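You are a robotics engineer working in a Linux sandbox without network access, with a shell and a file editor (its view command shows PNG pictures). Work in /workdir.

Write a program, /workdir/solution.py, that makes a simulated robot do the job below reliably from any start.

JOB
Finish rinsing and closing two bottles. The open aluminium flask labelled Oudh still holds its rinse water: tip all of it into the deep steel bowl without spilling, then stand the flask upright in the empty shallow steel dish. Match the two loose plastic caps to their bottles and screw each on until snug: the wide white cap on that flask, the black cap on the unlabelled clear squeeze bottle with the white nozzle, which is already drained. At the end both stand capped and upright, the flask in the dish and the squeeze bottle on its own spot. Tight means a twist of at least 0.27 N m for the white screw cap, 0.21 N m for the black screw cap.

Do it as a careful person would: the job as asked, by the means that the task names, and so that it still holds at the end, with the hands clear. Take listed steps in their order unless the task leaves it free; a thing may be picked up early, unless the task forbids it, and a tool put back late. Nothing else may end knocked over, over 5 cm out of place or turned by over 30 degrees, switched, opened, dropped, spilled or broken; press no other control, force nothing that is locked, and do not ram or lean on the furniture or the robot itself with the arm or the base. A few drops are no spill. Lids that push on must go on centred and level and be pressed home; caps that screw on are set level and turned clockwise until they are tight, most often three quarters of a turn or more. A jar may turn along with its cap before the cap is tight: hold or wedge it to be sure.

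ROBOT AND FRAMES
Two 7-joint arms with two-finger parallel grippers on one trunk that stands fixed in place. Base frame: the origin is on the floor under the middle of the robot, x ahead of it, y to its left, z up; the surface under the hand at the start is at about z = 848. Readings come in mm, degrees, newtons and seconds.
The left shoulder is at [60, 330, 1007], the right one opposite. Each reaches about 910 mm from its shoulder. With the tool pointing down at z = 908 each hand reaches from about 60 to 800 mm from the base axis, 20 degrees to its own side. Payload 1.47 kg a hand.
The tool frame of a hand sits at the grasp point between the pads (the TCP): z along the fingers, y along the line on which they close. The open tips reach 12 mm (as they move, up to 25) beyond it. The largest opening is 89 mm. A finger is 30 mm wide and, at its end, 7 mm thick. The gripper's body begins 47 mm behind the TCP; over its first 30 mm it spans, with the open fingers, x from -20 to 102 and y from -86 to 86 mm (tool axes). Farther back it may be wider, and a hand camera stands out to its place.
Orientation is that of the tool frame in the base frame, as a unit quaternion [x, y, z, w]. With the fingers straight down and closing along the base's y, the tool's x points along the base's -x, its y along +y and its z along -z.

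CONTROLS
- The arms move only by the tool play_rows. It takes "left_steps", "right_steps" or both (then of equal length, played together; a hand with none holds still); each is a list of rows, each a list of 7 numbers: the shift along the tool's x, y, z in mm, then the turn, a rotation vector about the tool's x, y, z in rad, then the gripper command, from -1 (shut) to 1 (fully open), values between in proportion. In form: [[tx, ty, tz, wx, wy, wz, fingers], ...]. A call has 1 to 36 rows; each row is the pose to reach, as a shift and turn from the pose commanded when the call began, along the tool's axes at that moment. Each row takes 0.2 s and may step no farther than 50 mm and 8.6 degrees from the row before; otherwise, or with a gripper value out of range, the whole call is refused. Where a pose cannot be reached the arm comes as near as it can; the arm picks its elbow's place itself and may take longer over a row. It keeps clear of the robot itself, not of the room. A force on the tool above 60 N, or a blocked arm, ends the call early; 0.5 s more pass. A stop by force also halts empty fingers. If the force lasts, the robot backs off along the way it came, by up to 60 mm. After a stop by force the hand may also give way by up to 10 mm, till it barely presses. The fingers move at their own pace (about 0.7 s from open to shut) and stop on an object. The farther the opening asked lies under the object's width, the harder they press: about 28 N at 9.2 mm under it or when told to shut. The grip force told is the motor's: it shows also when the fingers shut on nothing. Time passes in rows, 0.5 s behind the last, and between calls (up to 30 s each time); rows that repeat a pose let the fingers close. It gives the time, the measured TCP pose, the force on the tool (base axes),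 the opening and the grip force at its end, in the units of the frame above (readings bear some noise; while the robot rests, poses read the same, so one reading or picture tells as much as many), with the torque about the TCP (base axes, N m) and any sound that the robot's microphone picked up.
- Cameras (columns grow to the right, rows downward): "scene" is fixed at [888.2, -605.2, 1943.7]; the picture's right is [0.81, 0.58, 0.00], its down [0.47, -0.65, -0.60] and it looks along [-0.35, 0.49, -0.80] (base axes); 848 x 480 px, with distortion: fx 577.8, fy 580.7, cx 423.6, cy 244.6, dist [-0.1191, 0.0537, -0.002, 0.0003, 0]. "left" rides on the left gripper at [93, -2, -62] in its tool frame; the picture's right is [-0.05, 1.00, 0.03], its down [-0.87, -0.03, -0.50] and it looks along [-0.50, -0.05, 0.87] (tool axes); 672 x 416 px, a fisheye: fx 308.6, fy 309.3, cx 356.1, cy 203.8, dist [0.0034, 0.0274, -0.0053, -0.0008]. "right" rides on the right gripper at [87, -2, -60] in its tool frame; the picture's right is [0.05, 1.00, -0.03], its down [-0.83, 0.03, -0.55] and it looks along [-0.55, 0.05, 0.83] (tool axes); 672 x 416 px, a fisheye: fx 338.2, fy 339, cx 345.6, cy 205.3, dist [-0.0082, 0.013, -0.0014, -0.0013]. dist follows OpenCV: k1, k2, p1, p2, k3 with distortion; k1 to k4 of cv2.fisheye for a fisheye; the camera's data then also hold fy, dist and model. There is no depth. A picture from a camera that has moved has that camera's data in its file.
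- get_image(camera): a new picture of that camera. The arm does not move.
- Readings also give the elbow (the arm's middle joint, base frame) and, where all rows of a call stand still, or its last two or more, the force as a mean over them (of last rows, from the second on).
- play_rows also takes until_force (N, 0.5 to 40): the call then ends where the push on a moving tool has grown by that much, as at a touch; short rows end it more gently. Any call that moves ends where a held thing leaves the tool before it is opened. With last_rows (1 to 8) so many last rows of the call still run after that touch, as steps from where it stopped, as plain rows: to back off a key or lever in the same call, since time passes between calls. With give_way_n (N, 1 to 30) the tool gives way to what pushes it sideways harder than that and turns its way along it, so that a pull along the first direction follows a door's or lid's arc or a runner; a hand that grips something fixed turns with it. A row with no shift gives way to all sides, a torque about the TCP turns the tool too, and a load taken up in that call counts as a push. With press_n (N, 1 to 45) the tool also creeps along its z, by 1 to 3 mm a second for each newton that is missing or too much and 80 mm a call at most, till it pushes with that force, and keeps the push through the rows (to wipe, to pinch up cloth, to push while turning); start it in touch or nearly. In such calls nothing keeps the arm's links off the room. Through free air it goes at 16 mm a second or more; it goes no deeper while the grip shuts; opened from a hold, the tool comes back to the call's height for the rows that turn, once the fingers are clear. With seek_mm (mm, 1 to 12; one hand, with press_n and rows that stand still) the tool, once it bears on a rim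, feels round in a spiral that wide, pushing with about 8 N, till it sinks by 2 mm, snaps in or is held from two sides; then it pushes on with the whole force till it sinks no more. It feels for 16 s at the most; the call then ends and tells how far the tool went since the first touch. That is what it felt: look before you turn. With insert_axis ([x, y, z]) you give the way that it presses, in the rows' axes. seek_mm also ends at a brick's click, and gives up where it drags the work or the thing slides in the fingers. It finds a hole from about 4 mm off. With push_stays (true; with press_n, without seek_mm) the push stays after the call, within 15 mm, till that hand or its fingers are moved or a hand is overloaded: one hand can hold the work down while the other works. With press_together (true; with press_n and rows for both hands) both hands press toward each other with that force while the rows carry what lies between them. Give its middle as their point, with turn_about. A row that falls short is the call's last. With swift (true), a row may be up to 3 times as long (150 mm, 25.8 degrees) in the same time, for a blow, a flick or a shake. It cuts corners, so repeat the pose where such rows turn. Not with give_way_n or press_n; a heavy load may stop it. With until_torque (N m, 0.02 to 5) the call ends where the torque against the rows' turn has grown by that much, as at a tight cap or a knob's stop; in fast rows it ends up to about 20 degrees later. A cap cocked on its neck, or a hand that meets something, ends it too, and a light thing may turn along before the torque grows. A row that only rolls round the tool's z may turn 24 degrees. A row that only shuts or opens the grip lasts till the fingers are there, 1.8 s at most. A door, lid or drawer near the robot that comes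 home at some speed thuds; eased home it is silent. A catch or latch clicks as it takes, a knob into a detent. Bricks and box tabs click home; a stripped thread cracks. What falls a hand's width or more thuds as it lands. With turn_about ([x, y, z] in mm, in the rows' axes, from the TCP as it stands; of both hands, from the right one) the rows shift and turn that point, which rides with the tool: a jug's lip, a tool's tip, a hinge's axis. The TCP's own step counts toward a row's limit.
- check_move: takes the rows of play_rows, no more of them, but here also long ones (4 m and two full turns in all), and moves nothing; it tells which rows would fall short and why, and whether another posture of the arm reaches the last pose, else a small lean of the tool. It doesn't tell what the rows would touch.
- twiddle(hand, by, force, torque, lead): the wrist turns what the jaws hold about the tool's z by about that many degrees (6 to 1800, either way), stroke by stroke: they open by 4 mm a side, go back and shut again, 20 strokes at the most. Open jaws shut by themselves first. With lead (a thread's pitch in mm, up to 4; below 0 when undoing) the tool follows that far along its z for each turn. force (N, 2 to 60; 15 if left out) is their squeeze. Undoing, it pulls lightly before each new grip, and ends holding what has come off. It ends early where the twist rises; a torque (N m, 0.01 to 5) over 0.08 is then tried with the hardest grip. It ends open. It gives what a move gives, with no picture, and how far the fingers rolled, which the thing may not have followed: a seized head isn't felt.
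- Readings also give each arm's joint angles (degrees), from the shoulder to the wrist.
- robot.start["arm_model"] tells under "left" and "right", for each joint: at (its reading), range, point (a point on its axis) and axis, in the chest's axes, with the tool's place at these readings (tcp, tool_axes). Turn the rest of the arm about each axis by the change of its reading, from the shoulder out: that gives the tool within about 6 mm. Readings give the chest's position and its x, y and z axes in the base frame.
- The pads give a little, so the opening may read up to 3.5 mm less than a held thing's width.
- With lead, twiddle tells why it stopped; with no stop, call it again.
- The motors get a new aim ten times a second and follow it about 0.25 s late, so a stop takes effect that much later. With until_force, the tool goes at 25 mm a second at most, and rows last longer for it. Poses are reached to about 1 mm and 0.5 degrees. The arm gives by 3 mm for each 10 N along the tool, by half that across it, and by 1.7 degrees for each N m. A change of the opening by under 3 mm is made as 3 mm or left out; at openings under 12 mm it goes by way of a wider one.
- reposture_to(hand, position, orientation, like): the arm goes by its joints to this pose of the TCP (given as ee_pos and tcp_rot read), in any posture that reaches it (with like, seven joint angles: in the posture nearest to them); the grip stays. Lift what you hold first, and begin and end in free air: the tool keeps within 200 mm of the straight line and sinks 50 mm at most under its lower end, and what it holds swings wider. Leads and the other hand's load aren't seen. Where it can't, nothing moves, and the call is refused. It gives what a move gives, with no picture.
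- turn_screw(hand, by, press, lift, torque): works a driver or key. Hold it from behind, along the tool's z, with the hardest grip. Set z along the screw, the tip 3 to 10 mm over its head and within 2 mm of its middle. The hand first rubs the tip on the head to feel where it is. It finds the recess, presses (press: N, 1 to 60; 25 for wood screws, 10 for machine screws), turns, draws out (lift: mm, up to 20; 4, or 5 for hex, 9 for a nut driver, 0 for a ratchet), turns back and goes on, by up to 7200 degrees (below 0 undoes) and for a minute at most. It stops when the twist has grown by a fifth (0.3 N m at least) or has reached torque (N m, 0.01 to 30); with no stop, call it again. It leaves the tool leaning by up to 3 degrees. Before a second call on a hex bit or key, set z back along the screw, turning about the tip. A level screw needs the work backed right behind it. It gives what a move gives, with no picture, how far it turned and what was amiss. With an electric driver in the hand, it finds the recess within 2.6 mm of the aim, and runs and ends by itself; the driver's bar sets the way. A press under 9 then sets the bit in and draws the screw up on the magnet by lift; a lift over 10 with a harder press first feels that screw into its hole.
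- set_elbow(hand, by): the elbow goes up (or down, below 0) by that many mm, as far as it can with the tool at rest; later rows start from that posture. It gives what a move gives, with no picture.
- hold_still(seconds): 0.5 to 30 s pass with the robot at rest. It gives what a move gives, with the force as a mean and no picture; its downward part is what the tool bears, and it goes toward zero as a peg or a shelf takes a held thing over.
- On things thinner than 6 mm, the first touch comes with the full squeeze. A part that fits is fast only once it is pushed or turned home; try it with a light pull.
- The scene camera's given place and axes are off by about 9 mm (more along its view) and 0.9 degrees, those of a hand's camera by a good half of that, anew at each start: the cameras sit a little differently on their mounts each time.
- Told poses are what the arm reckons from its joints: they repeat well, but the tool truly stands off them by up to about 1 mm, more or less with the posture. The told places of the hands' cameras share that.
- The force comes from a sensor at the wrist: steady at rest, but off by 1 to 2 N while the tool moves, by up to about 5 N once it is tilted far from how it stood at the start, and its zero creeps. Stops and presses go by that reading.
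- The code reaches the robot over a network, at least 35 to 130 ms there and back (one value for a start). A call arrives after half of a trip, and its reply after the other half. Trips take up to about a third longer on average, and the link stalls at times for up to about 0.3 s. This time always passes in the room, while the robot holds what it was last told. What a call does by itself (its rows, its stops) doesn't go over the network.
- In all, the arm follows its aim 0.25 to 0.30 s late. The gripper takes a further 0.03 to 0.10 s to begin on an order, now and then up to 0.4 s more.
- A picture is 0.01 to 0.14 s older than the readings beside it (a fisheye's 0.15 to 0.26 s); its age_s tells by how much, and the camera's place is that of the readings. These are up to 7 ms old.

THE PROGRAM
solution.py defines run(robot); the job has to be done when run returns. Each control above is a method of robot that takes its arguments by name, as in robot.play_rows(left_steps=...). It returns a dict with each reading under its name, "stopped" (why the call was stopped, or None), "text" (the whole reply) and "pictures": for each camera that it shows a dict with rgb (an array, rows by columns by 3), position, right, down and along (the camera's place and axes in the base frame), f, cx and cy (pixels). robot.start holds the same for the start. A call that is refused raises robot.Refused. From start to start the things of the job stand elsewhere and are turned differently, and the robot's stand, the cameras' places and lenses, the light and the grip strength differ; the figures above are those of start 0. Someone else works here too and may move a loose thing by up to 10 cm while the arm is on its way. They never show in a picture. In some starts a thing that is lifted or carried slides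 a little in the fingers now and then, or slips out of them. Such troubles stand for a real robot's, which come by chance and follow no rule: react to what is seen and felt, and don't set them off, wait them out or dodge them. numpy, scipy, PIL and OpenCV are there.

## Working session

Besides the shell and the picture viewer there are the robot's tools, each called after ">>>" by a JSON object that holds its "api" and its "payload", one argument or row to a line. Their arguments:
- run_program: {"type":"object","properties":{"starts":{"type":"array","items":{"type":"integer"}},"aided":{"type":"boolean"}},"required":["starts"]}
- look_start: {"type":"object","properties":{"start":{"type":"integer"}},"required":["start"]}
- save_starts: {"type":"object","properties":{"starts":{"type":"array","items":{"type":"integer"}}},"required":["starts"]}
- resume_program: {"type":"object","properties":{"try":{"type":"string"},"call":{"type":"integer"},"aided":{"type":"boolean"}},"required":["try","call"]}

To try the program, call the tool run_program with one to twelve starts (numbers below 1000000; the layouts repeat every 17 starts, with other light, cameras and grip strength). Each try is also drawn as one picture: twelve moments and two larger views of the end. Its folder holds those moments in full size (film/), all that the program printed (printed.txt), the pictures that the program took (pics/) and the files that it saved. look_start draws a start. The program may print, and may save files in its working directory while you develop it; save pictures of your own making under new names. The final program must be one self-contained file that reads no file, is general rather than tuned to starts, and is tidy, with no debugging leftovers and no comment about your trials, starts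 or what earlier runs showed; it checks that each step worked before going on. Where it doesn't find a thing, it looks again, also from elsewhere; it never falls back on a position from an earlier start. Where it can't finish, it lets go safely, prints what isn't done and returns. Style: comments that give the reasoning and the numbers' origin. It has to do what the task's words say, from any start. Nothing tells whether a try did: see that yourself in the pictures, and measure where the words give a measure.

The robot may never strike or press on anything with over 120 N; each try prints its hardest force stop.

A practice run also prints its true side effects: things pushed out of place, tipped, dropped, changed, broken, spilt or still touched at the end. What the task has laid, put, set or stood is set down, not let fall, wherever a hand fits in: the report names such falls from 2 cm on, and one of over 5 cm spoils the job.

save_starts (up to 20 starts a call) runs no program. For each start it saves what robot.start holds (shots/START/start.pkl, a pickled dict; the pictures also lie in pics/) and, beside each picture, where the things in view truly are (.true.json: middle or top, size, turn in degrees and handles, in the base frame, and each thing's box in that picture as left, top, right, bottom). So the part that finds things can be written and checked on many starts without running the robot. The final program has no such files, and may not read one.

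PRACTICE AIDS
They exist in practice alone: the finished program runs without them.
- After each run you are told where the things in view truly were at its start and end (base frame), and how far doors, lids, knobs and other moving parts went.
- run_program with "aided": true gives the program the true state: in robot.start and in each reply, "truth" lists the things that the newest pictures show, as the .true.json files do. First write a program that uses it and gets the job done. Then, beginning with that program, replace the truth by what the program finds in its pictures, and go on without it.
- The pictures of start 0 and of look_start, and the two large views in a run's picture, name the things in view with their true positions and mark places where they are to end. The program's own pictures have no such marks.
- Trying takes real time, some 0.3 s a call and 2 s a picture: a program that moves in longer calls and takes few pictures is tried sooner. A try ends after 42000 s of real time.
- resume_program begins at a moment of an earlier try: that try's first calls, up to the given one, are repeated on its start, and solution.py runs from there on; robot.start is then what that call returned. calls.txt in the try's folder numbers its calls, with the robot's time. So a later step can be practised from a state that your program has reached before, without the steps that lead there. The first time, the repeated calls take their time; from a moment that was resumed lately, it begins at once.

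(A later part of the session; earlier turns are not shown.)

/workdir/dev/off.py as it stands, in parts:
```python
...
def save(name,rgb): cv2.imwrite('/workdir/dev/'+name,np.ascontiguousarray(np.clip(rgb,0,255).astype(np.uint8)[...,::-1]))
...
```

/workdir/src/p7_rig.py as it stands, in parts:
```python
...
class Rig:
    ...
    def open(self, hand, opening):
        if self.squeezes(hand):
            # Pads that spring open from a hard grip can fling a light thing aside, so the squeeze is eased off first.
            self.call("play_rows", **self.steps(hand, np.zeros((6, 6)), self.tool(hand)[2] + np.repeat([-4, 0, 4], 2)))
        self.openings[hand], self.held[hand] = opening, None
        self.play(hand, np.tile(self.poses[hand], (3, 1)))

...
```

View /workdir/runs/052_start146/film.png

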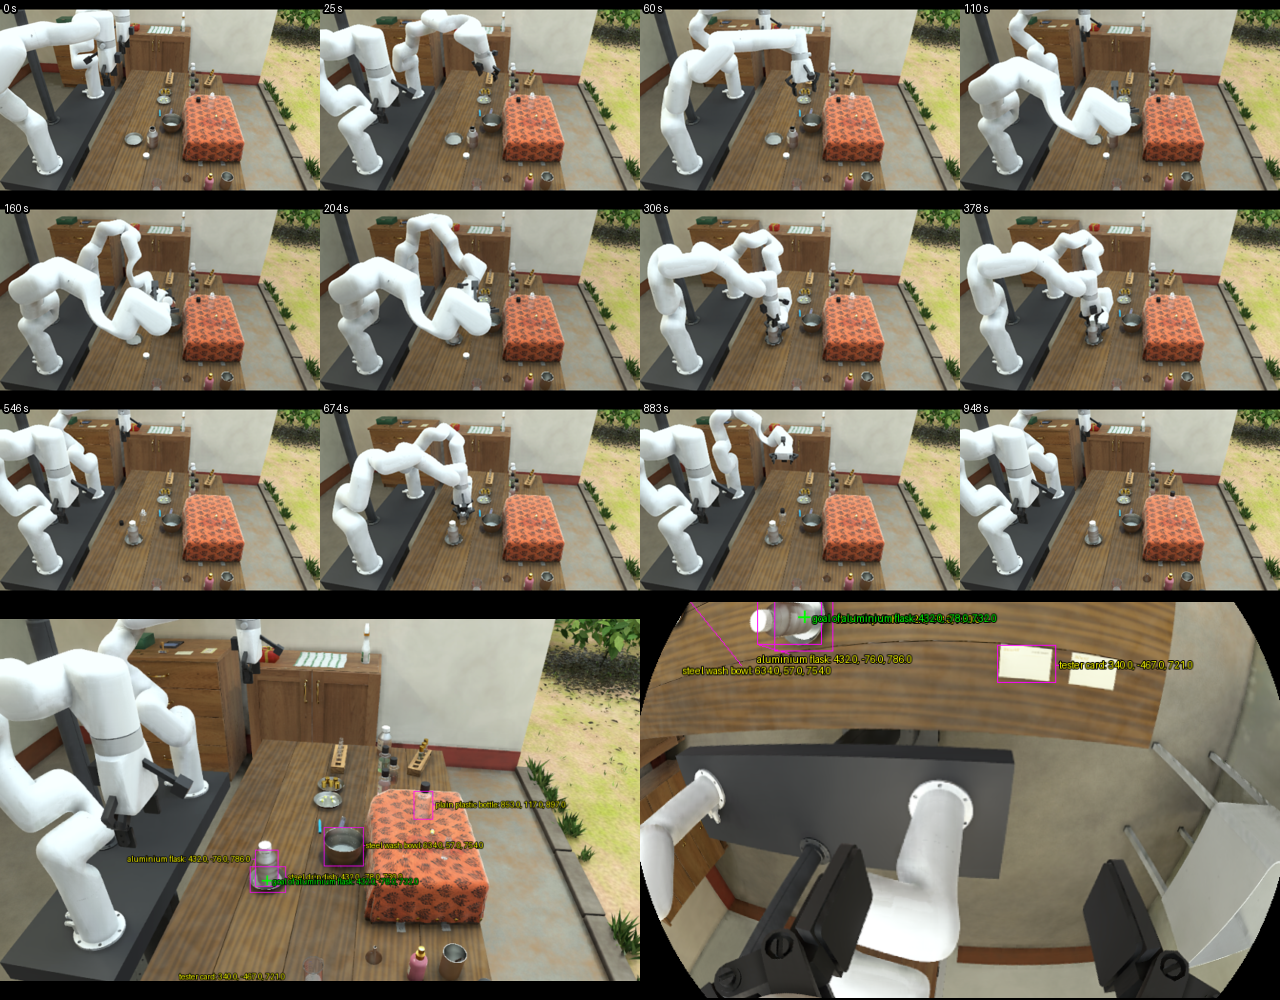

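View /workdir/runs/052_start146/pics/506_left.png

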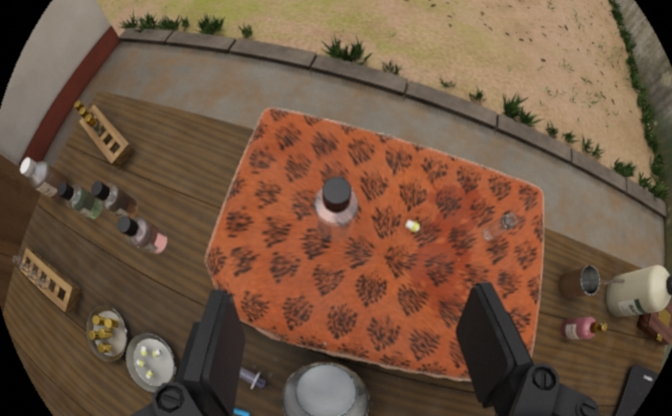

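View /workdir/runs/052_start146/pics/502_right.png

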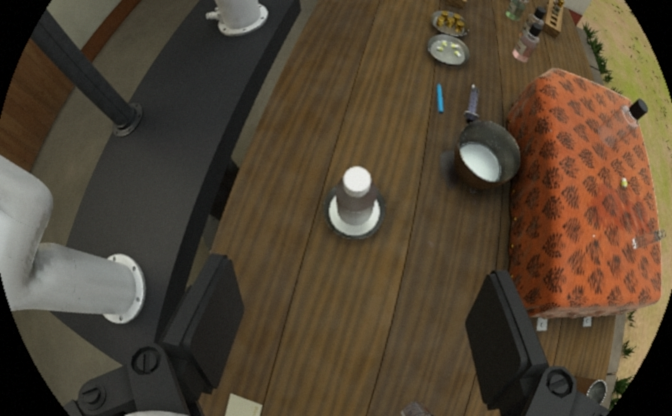

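```bash
cd /workdir && wc -l runs/052_start146/calls.txt && tail -230 runs/052_start146/calls.txt | cut -c1-190
```

```text
457 runs/052_start146/calls.txt
228 505.2 s play_rows
229 506.8 s play_rows
230 508.6 s play_rows
231 509.7 s hold_still
232 509.9 s get_image
233 517.8 s play_rows
234 519.0 s hold_still
235 519.1 s get_image
236 525.6 s play_rows
237 530.7 s play_rows
238 533.2 s play_rows
239 534.5 s play_rows
240 536.7 s play_rows
241 537.9 s hold_still
242 538.0 s get_image
243 541.1 s play_rows
244 544.5 s reposture_to
245 546.1 s play_rows
246 551.0 s reposture_to
247 552.3 s play_rows
248 554.8 s play_rows
249 555.9 s hold_still
250 556.0 s get_image
251 562.5 s play_rows
252 564.1 s play_rows
253 567.1 s reposture_to
254 569.5 s play_rows
255 572.6 s play_rows
256 573.7 s hold_still
257 573.8 s get_image
258 575.5 s play_rows
259 577.2 s play_rows
260 580.3 s play_rows
261 581.5 s play_rows
262 583.2 s play_rows
263 586.9 s play_rows
264 588.0 s hold_still
265 588.2 s get_image
266 595.6 s play_rows
267 596.8 s hold_still
268 596.9 s get_image
269 598.8 s play_rows
270 600.0 s hold_still
271 600.1 s get_image
272 601.6 s play_rows
273 602.7 s hold_still
274 603.0 s get_image
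275 607.8 s play_rows
276 611.9 s play_rows
277 614.1 s play_rows
278 623.2 s play_rows
279 626.4 s play_rows
280 627.7 s play_rows
281 628.9 s play_rows
282 630.0 s hold_still
283 631.5 s play_rows
284 634.1 s play_rows
285 635.2 s play_rows
286 636.3 s hold_still
287 637.3 s play_rows
288 638.5 s hold_still
289 639.5 s play_rows
290 640.6 s hold_still
291 641.7 s play_rows
292 642.8 s hold_still
293 643.8 s play_rows
294 645.0 s hold_still
295 646.0 s play_rows
296 647.1 s hold_still
297 649.6 s play_rows
298 651.0 s play_rows
299 653.3 s play_rows
300 654.4 s hold_still
301 655.9 s play_rows
302 658.9 s play_rows
303 659.9 s play_rows
304 661.0 s hold_still
305 662.1 s play_rows
306 663.2 s hold_still
307 664.2 s play_rows
308 665.4 s hold_still
309 666.4 s play_rows
310 667.5 s hold_still
311 668.6 s play_rows
312 669.8 s hold_still
313 670.8 s play_rows
314 671.9 s hold_still
315 674.4 s play_rows
316 675.8 s play_rows
317 678.1 s play_rows
318 679.2 s hold_still
319 680.7 s play_rows
320 683.3 s play_rows
321 684.4 s play_rows
322 685.5 s hold_still
323 686.5 s play_rows
324 687.6 s hold_still
325 688.7 s play_rows
326 689.8 s hold_still
327 690.9 s play_rows
328 692.0 s hold_still
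329 693.1 s play_rows
330 694.2 s hold_still
331 695.3 s play_rows
332 696.4 s hold_still
333 698.9 s play_rows
334 700.3 s play_rows
335 702.5 s play_rows
336 703.7 s hold_still
337 705.1 s play_rows
338 708.3 s play_rows
339 709.3 s play_rows
340 710.4 s hold_still
341 711.5 s play_rows
342 712.6 s hold_still
343 713.7 s play_rows
344 714.8 s hold_still
345 715.9 s play_rows
346 717.0 s hold_still
347 718.0 s play_rows
348 719.2 s hold_still
349 720.2 s play_rows
350 721.4 s hold_still
351 724.4 s play_rows
352 725.9 s play_rows
353 728.1 s play_rows
354 729.3 s hold_still
355 730.7 s play_rows
356 736.0 s play_rows
357 737.1 s hold_still
358 739.7 s play_rows
359 741.2 s play_rows
360 744.6 s play_rows
361 745.8 s hold_still
362 747.2 s play_rows
363 752.4 s play_rows
364 753.6 s hold_still
365 756.0 s play_rows
366 757.5 s play_rows
367 761.0 s play_rows
368 762.1 s hold_still
369 763.5 s play_rows
370 768.8 s play_rows
371 769.9 s hold_still
372 772.3 s play_rows
373 773.8 s play_rows
374 777.2 s play_rows
375 778.4 s hold_still
376 779.8 s play_rows
377 785.1 s play_rows
378 786.2 s hold_still
379 788.6 s play_rows
380 790.1 s play_rows
381 793.5 s play_rows
382 794.7 s hold_still
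383 796.1 s play_rows
384 801.3 s play_rows
385 802.5 s hold_still
386 804.9 s play_rows
387 806.4 s play_rows
388 809.8 s play_rows
389 811.0 s hold_still
390 812.4 s play_rows
391 817.6 s play_rows
392 818.8 s hold_still
393 821.2 s play_rows
394 822.6 s play_rows
395 826.1 s play_rows
396 827.2 s hold_still
397 828.7 s play_rows
398 833.9 s play_rows
399 835.1 s hold_still
400 837.6 s play_rows
401 838.8 s play_rows
402 842.3 s play_rows
403 843.4 s hold_still
404 845.0 s play_rows
405 848.9 s play_rows
406 850.0 s play_rows
407 851.1 s hold_still
408 852.1 s play_rows
409 853.3 s hold_still
410 854.4 s play_rows
411 855.5 s hold_still
412 856.6 s play_rows
413 857.7 s hold_still
414 858.7 s play_rows
415 859.9 s hold_still
416 862.3 s play_rows
417 864.0 s play_rows
418 866.8 s play_rows
419 870.6 s reposture_to
420 872.3 s play_rows
421 874.7 s play_rows
422 876.4 s play_rows
423 879.6 s play_rows
424 880.8 s hold_still
425 880.9 s get_image
426 883.4 s play_rows
427 886.4 s reposture_to
428 889.7 s reposture_to
429 891.0 s play_rows
430 893.4 s play_rows
431 894.5 s hold_still
432 894.7 s get_image
433 901.1 s play_rows
434 902.8 s play_rows
435 904.5 s play_rows
436 905.6 s hold_still
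437 905.8 s get_image
438 913.3 s play_rows
439 914.4 s hold_still
440 914.6 s get_image
441 916.2 s play_rows
442 920.7 s play_rows
443 923.1 s play_rows
444 924.4 s play_rows
445 927.6 s play_rows
446 928.8 s hold_still
447 928.9 s get_image
448 930.6 s play_rows
449 933.0 s reposture_to
450 936.0 s reposture_to
451 937.1 s hold_still
452 937.3 s get_image
453 940.1 s reposture_to
454 943.6 s reposture_to
455 944.8 s hold_still
456 944.9 s get_image
457 947.6 s reposture_to
```

```bash
cd /workdir && grep -n "^def \|^class \|    def " solution.py | sed -n 1,200p; ls runs/052_start146/pics | grep png | tail -14
```

```text
30:def turn(axis, degrees):
46:def pose_at(place, azimuth, pitch, tilt=0, swing=0):
50:def shifted(pose, shift):
54:def turned(pose, change):
58:def load_axes(pose):
63:def tool_axes(pose):
67:def heading(azimuth):
71:def bearing(vector):
75:def apart(a, b):
80:def blur(image, sigma):
84:def morph(mask, operation, size):
88:def fingertip(gap):
92:class View:
95:    def __init__(self, picture, hand, tool, mount, screens):
112:    def remount(self, error):
118:    def project(self, points):
125:    def rays(self, pixels):
133:    def on_plane(self, pixels, z):
137:    def free_pixels(self):
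156:    def sample(self, points, *images):
163:class Grid:
166:    def __init__(self, step, low=(180, -620), high=(1060, 620)):
170:    def at(self, z):
174:def agreement(views, grid, z, where, scale):
187:def peak_offset(score):
196:def cloth_matches(views, places, z, search):
223:def cloth_area(views, grid, z):
235:def finger_outline(views):
255:def calibrate(views):
265:    def apply(state):
269:    def misfit(state, matches, fingers):
291:def largest(mask):
297:def table_height(views, cloth_z):
310:def hull_of(mask):
316:def median_at(view, points, image):
321:class Room:
324:    def __init__(self, views, cloth_z):
337:    def share(self, views, kind, z):
342:    def cell(self, image, xy):
347:    def segment(self, view):
359:        def relative(channel, mask):
371:    def carve(self, views):
398:def arc(radius, height, part, channel, sign=1, count=12):
405:def flanks(radius, low, high, channel, sign=1, count=3):
426:def channels(view):
436:def contrast(view, edges, feet, width, ups):
457:def evidence(views, edges, feet, width, ups=UP):
464:def refine(views, edges, foot):
474:def search(views, edges, feet):
485:def outline(radius, low, high, channel, sign=1, count=3):
504:def search_lying(views, edges, kind, places, azimuths=range(0, 360, 15)):
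506:    def scores(tries, width):
521:def is_upturned(view, kind, foot):
527:def mark_glassware(views, room):
540:def speckle(views, foot):
559:def past_the_top(view, edges, feet, ups):
568:def slide_seen(view, edges, foot, up):
576:    def fit(*stages):
597:def hand_balls(gap):
611:class Arm:
614:    def __init__(self, start, hand):
629:    def forward(self, joints):
641:    def solve(self, joints, poses, rounds, upright=0):
659:    def postures(self, poses):
669:    def balls(self, joints, tool_balls):
682:    def strain(self, joints):
691:class Kind:
718:def opening_for(name):
723:def offset_for(name, pitch):
735:def close_view(grip):
740:def between(first, last, count):
744:def outside(sideways, above):
749:class Terrain:
752:    def __init__(self, room, feet, fallen):
769:    def clutter(self, points):
773:    def ground(self, points):
780:class Way:
790:    def leg(self, name):
793:    def postures(self, name):
796:    def foot(self):
799:    def carried(self, direction, pose):
803:    def holding_at(self, foot, change=0):
809:def cheapest(ways, count):
814:class Planner:
824:    def moved(self, name, foot):
827:    def with_cap(self, bottle):
832:    def beside(self, hand, joints, gap):
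837:    def crowding(self, hand, middles, radii, skip):
855:    def extend(self, ways, leg, routes, gap, load=None, skip=()):
888:    def openings(self, hands, poses):
892:    def grips(self, hands, name, pitches, azimuths=range(-180, 180, 12)):
902:    def stack(self, name):
907:    def leave(self, ways, name, leg="leave"):
909:        def routes(way):
922:    def carry(self, ways, name, foot, clearance, count=30):
926:        def lifts(way):
934:        def crossings(way):
944:    def lower(self, ways, name, foot, skip=()):
946:        def routes(way):
950:    def place(self, ways, name, foot, count=30):
954:    def pour(self, ways):
963:        def routes(way):
983:    def screw(self, ways, bottle):
991:    def lookouts(self, hands, targets):
999:        def routes(way):
1007:    def free_spots(self, name, count):
1022:    def shift(self, name, foot):
1026:    def righting(self, name, spot):
1034:        def lifts(way):
1037:        def crossings(way):
1059:    def closing_here(self, bottle):
1063:        def screwing(planner, hand):
1073:    def arrangement(self, bottle):
1075:        def choices(planner, name, count):
1096:def one_each(ways, count):
1104:class Trouble(Exception):
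1114:class Rig:
1117:    def __init__(self, robot):
1127:    def call(self, control, **arguments):
1136:    def reading(self, hand, name):
1139:    def joints(self, hand):
1142:    def tool(self, hand):
1146:    def body(self, hand):
1150:    def view(self, hand, *screens):
1158:    def steps(self, hand, rows, openings=None):
1163:    def rows_to(self, hand, poses):
1167:    def rests(self, hand, poses):
1172:    def adopt(self, hand, pose):
1179:    def play(self, hand, poses, **options):
1195:    def squeezes(self, hand):
1198:    def grip(self, hand, name):
1203:    def open(self, hand, opening):
1210:    def can_reach(self, hand, poses):
1213:    def move(self, hand, poses, speed, **options):
1235:    def travel(self, hand, pose, joints=None):
1250:    def park(self, hand):
1262:class Job:
1265:    def __init__(self, robot):
1277:    def planner(self):
1281:    def here(self, hand):
1286:    def best(ways, purpose):
1291:    def guise(self, name):
1294:    def home(self, bottle):
1299:    def at_home(self, bottle):
1303:    def survey(self):
1328:    def find(self, name, views, room, found):
1341:        def merit(candidate):
1363:    def has_moved(self, name, view, tolerance=0):
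1384:    def has_slid(self, hand):
1402:    def post_lookout(self, names, way=None):
1414:    def approach(self, way, name):
1420:    def take(self, way, name, clearance=3):
1447:    def touch_down(self, hand, target, margin):
1452:    def carry(self, hand, plan, watched=None):
1471:    def let_go(self, hand, name):
1480:    def put(self, hand, foot=None):
1484:        def goal():
1496:    def park(self):
1500:    def shift(self, name, foot=None):
1509:    def stand_up(self, name):
1523:    def turn_over(self, cap):
1533:        def facing(hand, back):
1556:    def bring_home(self, bottle):
1563:    def pour(self, hand):
1581:    def empty_flask(self):
1595:    def seat_cap(self, hand, bottle):
1617:    def twist(self, hand):
1620:    def wring(self, hand, zero, goal):
1629:    def tighten(self, hand, bottle):
1664:    def close(self, bottle):
1688:    def inspect(self, bottle):
1695:    def work(self):
1711:    def undone(self):
1716:    def put_aside(self, hand):
1724:    def unload(self, hand):
1735:    def rise(self, hand):
1743:    def clear_hands(self):
1752:def run(robot):
281_left.png
290_left.png
297_right.png
306_right.png
309_right.png
312_right.png
315_right.png
473_left.png
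481_left.png
486_left.png
489_left.png
496_left.png
502_right.png
506_left.png
```

```bash
cd /workdir && sed -n 1556,1771p solution.py
```

```text
    def bring_home(self, bottle):
        for _ in range(3):
            if not self.at_home(bottle):
                self.shift(bottle, None if bottle == "flask" else self.home(bottle))
        if not self.at_home(bottle):
            raise Trouble(f"the {bottle} stands off its place")

    def pour(self, hand):
        """Tip the held flask out over the bowl and set it upright again. Tells whether it was tipped far enough."""
        rig = self.rig
        way = self.carry(hand, lambda planner, ways: planner.place(planner.pour(ways), "flask", self.home("flask")), "bowl")
        tip = np.vstack([rig.poses[hand], way.leg("tip")])
        if not rig.can_reach(hand, tip[1:]):
            raise Trouble("the arm cannot tip the flask that way")
        try:
            rig.move(hand, tip[1:5], CAREFUL)
            rig.move(hand, tip[5:], POURING)
            rig.call("hold_still", seconds=4)
        finally:
            rig.move(hand, tip[rig.rests(hand, tip).argmin()::-1], CAREFUL)
        self.has_slid(hand)
        # The water weighs too little for the wrist to feel it gone, so the tilt is checked instead: it has
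        # 15 degrees to spare, which a slide in the fingers may have used up.
        return abs(rig.poses[hand][TILT] - tip[0, TILT]) < 12

    def empty_flask(self):
        planner = self.planner()
        ways = planner.place(planner.pour(planner.grips(HANDS, "flask", SIDE_PITCHES)), "flask", self.home("flask"))
        way = self.best(ways, "empty the flask")
        lookout = self.post_lookout(["bowl", "dish"], way)
        self.take(way, "flask")
        if self.has_moved("bowl", self.rig.view(lookout), 10):
            raise Trouble("the bowl has been moved")
        self.emptied = self.pour(way.hand) or self.pour(way.hand)
        if not self.emptied:
            raise Trouble("the flask keeps turning in the fingers")
        self.put(way.hand)
        self.park()

    def seat_cap(self, hand, bottle):
        """Set the held cap on the neck and feel it down to where the thread begins."""
        rig, seat = self.rig, self.feet[bottle] + KINDS[bottle].seat * UP
        for _ in range(3):
            self.carry(hand, lambda planner, ways: planner.screw(ways, bottle))
            if not self.touch_down(hand, self.here(hand).holding_at(seat), 28):
                continue
            # A plain push comes before each search, since feeling round with a cap that has slipped on would drag the bottle.
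            for seek in ({}, {"seek_mm": 4}, {}, {"seek_mm": 4}, {}, {"seek_mm": 7}, {}):
                # A cap that rests on the lip or on the nozzle's shoulder is 7 mm or more too high.
                if self.here(hand).foot()[2] > seat[2] + 4:
                    rig.play(hand, np.tile(rig.poses[hand], (2 if seek else 8, 1)), press_n=8, **seek)
            if abs(self.here(hand).foot()[2] - seat[2]) <= 4:
                self.feet[bottle] = np.r_[self.here(hand).foot()[:2], self.feet[bottle][2]]
                self.screwed[bottle] = 0
                del self.feet[CAP_OF[bottle]]
                return
            # Only in free air does the hand show where the seeking has left its aim.
            rig.play(hand, between(rig.poses[hand], shifted(rig.poses[hand], 20 * UP), 5))
            rig.adopt(hand, rig.poses[hand])
        raise Trouble(f"the cap does not go onto the {bottle}")

    def twist(self, hand):
        return float(self.rig.call("hold_still", seconds=0.5)[f"{hand}_ft_torque"][2])

    def wring(self, hand, zero, goal):
        """Turn on in small steps, reading the twist at rest, until it reaches the goal. Tells the highest reading."""
        twists = [0]
        while len(twists) <= 6 and twists[-1] < goal:
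            # Both arms and their pads together give by 3 degrees for each N m.
            self.rig.play(hand, np.tile(turned(self.rig.poses[hand], -3 * (goal + 0.1 - twists[-1])), (2, 1)))
            twists.append(self.twist(hand) - zero)
        return max(twists)

    def tighten(self, hand, bottle):
        """Screw a cap on, stroke by stroke, until it stands more than the twist asked."""
        rig, cap = self.rig, CAP_OF[bottle]
        width, tight = KINDS[cap].width, KINDS[cap].tight
        first = pose_at(self.feet[bottle] + (KINDS[bottle].seat + fingertip(width)) * UP, rig.poses[hand][AZIMUTH], 0)
        margin = 0
        for _ in range(18):
            rig.open(hand, width + 10)
            rig.move(hand, first, BRISK)
            if rig.rests(hand, first[None])[0] > 2.5:
                # Free fingers arrive within a millimetre or so, unless the seeking has shifted the hand's aim.
                rig.adopt(hand, first)
                rig.move(hand, first, BRISK)
            zero, unloaded = self.twist(hand), rig.reading(hand, "wrist_force")
            rig.grip(hand, cap)
            # Jaws that close off the cap's axis are pulled toward it; both arms together give by 0.5 mm a newton.
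            first[:2] += 0.5 * (rig.reading(hand, "wrist_force") - unloaded)[:2].clip(-4, 4)
            # A light push makes the thread catch; from then on it draws the cap down by 0.7 mm a stroke.
            push = {"press_n": 4} if self.screwed[bottle] < 120 else {}
            stopped = rig.move(hand, shifted(turned(first, -STROKE), -0.7 * UP), CAREFUL, until_torque=1.15 * tight, **push)
            twist = self.wring(hand, zero, 1.6 * tight) if stopped else self.twist(hand) - zero
            stroke = first[AZIMUTH] - rig.poses[hand][AZIMUTH]
            if twist > tight and self.screwed[bottle] + stroke < 180:
                # No thread is that short: the cap sits cocked, and turning it back lets it drop into place.
                rig.move(hand, first, CAREFUL)
                continue
            self.screwed[bottle] += stroke
            # Pads that grip badly slip on the cap soon after it is tight; then several strokes have to make up the margin.
            margin += max(twist / tight - 1, 0)
            if margin >= 0.6:
                print(f"The {cap} is tight: {twist:.2f} N m after {self.screwed[bottle]:.0f} degrees.")
                self.tight.add(bottle)
                return
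        raise Trouble(f"the {cap} does not get tight")

    def close(self, bottle):
        """Screw a bottle's cap on while the other hand holds it, if need be at a place that both hands reach."""
        rig, cap = self.rig, CAP_OF[bottle]
        for name, foot in self.planner().arrangement(bottle).items():
            self.shift(name, foot)
        _, hold, fetch = self.planner().closing_here(bottle)
        if not hold:
            raise Trouble(f"there is no place where both hands can close the {bottle}")
        self.take(hold, bottle)
        self.feet[bottle] = self.here(hold.hand).foot()
        hand = fetch.hand
        if bottle in self.screwed:
            self.approach(fetch, cap)
        else:
            self.take(fetch, cap)
            self.seat_cap(hand, bottle)
        self.tighten(hand, bottle)
        rig.open(hand, KINDS[cap].width + 10)
        way = self.best(self.planner().with_cap(bottle).leave([self.here(hand)], cap), f"leave the {cap}")
        rig.move(hand, way.leg("leave"), BRISK)
        rig.park(hand)
        self.let_go(hold.hand, bottle)
        self.park()

    def inspect(self, bottle):
        hand = self.post_lookout([bottle])
        moved = self.has_moved(bottle, self.rig.view(hand), 10)
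        self.park()
        if moved:
            raise Trouble(f"the {bottle} no longer stands in its place")

    def work(self):
        """Do, in the task's order, whatever is still to do."""
        if not self.emptied:
            self.empty_flask()
        if not self.dished:
            self.bring_home("flask")
            self.dished = True
        for bottle, cap in CAP_OF.items():
            if cap in self.upturned & self.feet.keys():
                self.turn_over(cap)
            if bottle not in self.tight and (cap in self.feet or bottle in self.screwed):
                self.close(bottle)
            self.bring_home(bottle)
        for bottle in CAP_OF:
            self.inspect(bottle)

    def undone(self):
        return (["the flask is not emptied"] * (not self.emptied)
                + [f"the {CAP_OF[bottle]} is not tight on the {bottle}" for bottle in CAP_OF if bottle not in self.tight]
                + [f"the {bottle} is not in its place" for bottle in CAP_OF if not self.at_home(bottle)])

    def put_aside(self, hand):
        """Stand a thing that has been carried off its place where it stood before, or on a free spot."""
        name = self.rig.held[hand]
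        if name in self.feet and apart(self.rig.poses[hand], self.feet[name]) > 15:
            planner = self.planner()
            spots = [foot for foot in [self.feet[name], *planner.free_spots(name, 3)] if planner.place([self.here(hand)], name, foot)]
            self.put(hand, self.best(spots, f"put the {name} down"))

    def unload(self, hand):
        """Open fingers that were gripping; if they still hold something, only when it rests on what is under it."""
        rig = self.rig
        rig.held[hand] = None
        if rig.squeezes(hand):
            with contextlib.suppress(Trouble):
                drop = rig.poses[hand][2] - self.terrain.room.table_z
                rig.move(hand, shifted(rig.poses[hand], -drop * UP), FEELING, until_force=3)
        if rig.openings[hand] < OPEN / 2:
            rig.open(hand, min(rig.tool(hand)[2] + 24, OPEN))

    def rise(self, hand):
        """Take the hand straight up off the things, then on to travel height, where the arm reaches less far."""
        rig, pose = self.rig, self.rig.poses[hand]
        if self.terrain and pose[2] < self.terrain.travel_z - 20:
            height, inward = self.terrain.travel_z - pose[2], heading(bearing(rig.arms[hand].shoulder - pose[:3]))
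            back = np.clip(apart(rig.arms[hand].shoulder, pose) - 600, 0, 150)
            rig.move(hand, [shifted(pose, min(height, 130) * UP), shifted(pose, height * UP + back * inward)], CAREFUL)

    def clear_hands(self):
        """Put down what is held and park both arms, the higher hand first."""
        rig = self.rig
        for hand in sorted(HANDS, key=lambda hand: -rig.reading(hand, "ee_pos")[2]):
            for step in (self.put_aside, self.unload, self.rise, rig.park):
                with contextlib.suppress(Trouble):
                    step(hand)


def run(robot):
    job, unchecked = Job(robot), ["the bottles were not seen to stand in their places at the end"]
    for _ in range(12):
        try:
            job.survey()
            if job.fallen:
                job.stand_up(next(iter(job.fallen)))
                continue
            job.work()
            unchecked = []
            break
        except Exception as trouble:
            # Pictures on which a fit breaks down are met like any other trouble: by looking again.
            print(f"Trouble: {trouble}.")
            job.clear_hands()
    undone = job.undone() or unchecked
    if undone:
        print(f"Not done: {'; '.join(undone)}.")
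    else:
        print("Done: the flask is emptied, and both bottles stand capped in their places.")
```

```bash
cd /workdir && python3 -c "
from PIL import Image
fs=['473_left','481_left','486_left','489_left','496_left','312_right']
ims=[Image.open(f'runs/052_start146/pics/{f}.png') for f in fs]
W,H=ims[0].size
M=Image.new('RGB',(W*2,H*3))
for i,m in enumerate(ims): M.paste(m,((i%2)*W,(i//2)*H))
M.save('/tmp/m146.png')"
```

```text
(no output)
```

View /tmp/m146.png

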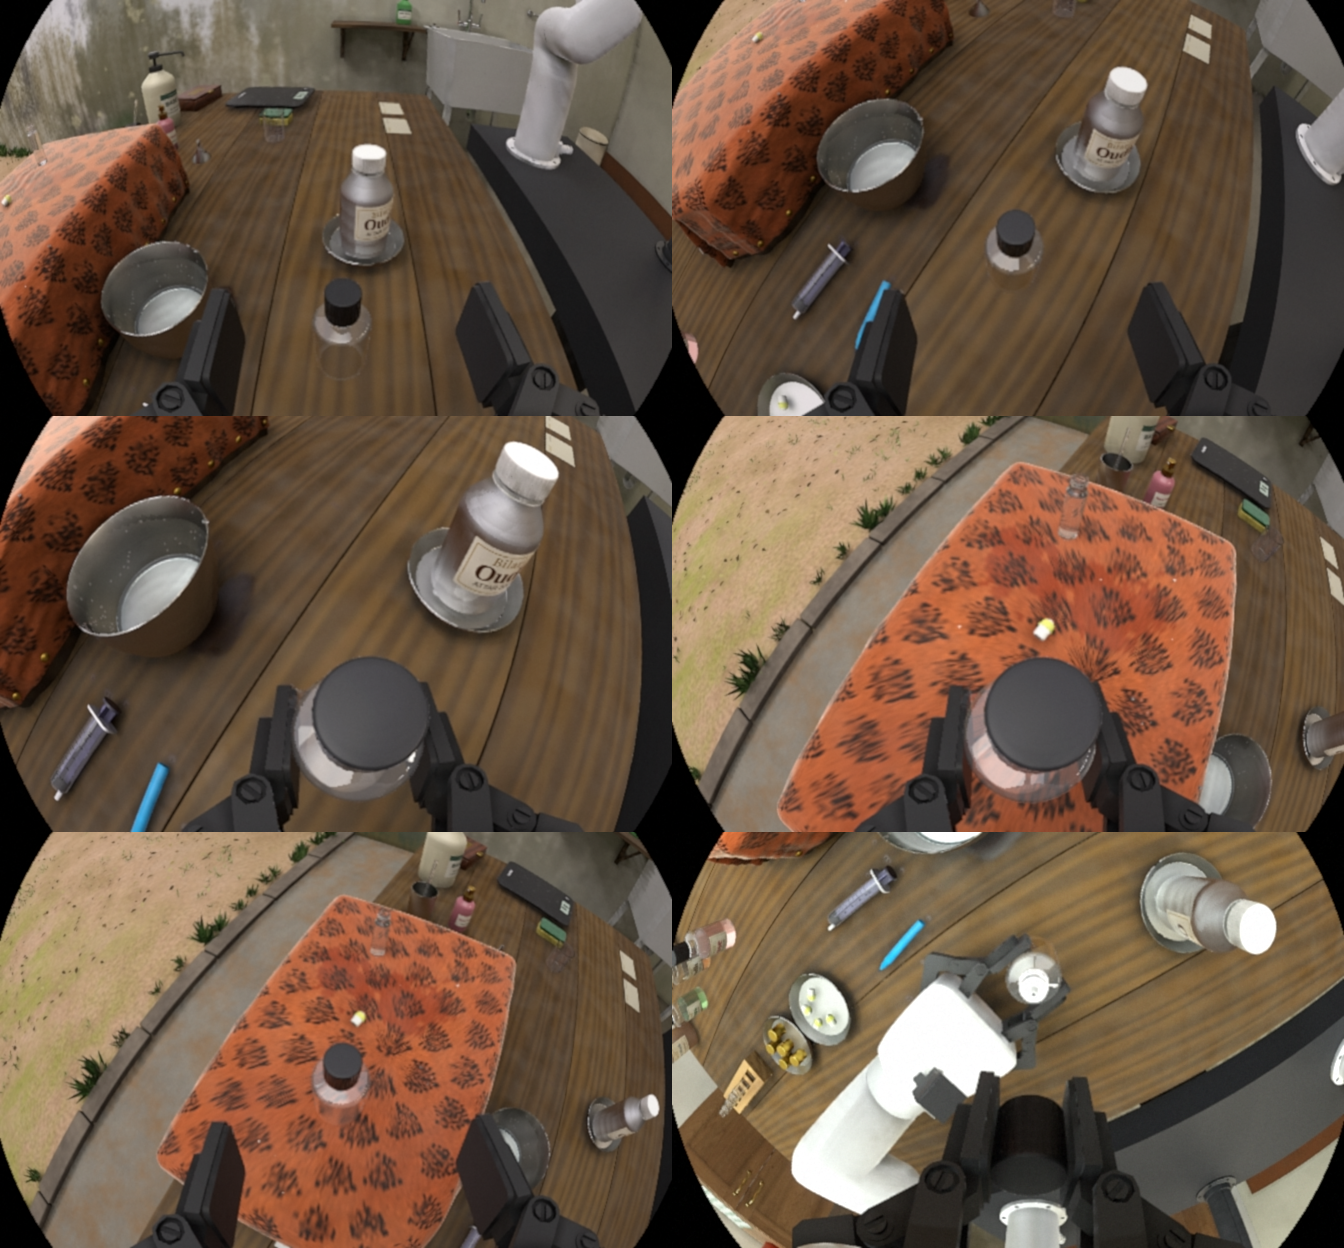

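```bash
cd /workdir && ls runs/052_start146/pics | grep png | head -14 | tr '\n' ' '; grep -n "STROKE" solution.py | head; grep -h "black cap is tight" runs/05*/printed.txt runs/04[6-9]*/printed.txt | awk '{print $(NF-1)}' | sort -n | tr '\n' ' '; echo; grep -h "white cap is tight" runs/05*/printed.txt runs/04[6-9]*/printed.txt | awk '{print $(NF-1)}' | sort -n | tr '\n' ' '; python3 -c "
from PIL import Image
import glob
fs=sorted(glob.glob('runs/052_start146/pics/*.png'))[3:9]
print(fs)
ims=[Image.open(f) for f in fs]
W,H=672,416
M=Image.new('RGB',(W*2,H*3))
for i,m in enumerate(ims): M.paste(m,((i%2)*W,(i//2)*H))
M.save('/tmp/m146a.png')"; cat dev/build.sh; grep -n "DEBUG\|debug" src/p8* | head -40
```

```text
000_left.png 000_right.png 000_scene.png 002_left.png 004_right.png 009_left.png 013_left.png 017_left.png 020_left.png 024_left.png 028_left.png 031_left.png 035_left.png 040_right.png 713:STROKE = 80
988:        return self.extend(ways, "stroke", lambda way: [(between(way.pose, turned(way.pose, -STROKE), 5), 0)],
1648:            stopped = rig.move(hand, shifted(turned(first, -STROKE), -0.7 * UP), CAREFUL, until_torque=1.15 * tight, **push)
447 448 449 449 450 450 450 450 450 450 451 451 452 452 452 452 452 452 452 453 453 453 454 454 454 454 454 454 455 455 455 455 455 455 455 456 462 463 463 468 474 576 762 
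265 271 271 272 272 272 272 272 272 272 272 272 273 273 273 273 273 273 273 273 273 274 274 274 274 274 274 274 275 275 275 275 275 276 276 276 276 277 280 285 287 295 ['runs/052_start146/pics/002_left.png', 'runs/052_start146/pics/004_right.png', 'runs/052_start146/pics/009_left.png', 'runs/052_start146/pics/013_left.png', 'runs/052_start146/pics/017_left.png', 'runs/052_start146/pics/020_left.png']
#!/bin/bash
cd /workdir; cat src/p*.py > solution.py; [ "$1" = final ] || cat dev/dbg.py >> solution.py; python -c "import ast;ast.parse(open('/workdir/solution.py').read())"; wc -l solution.py
```

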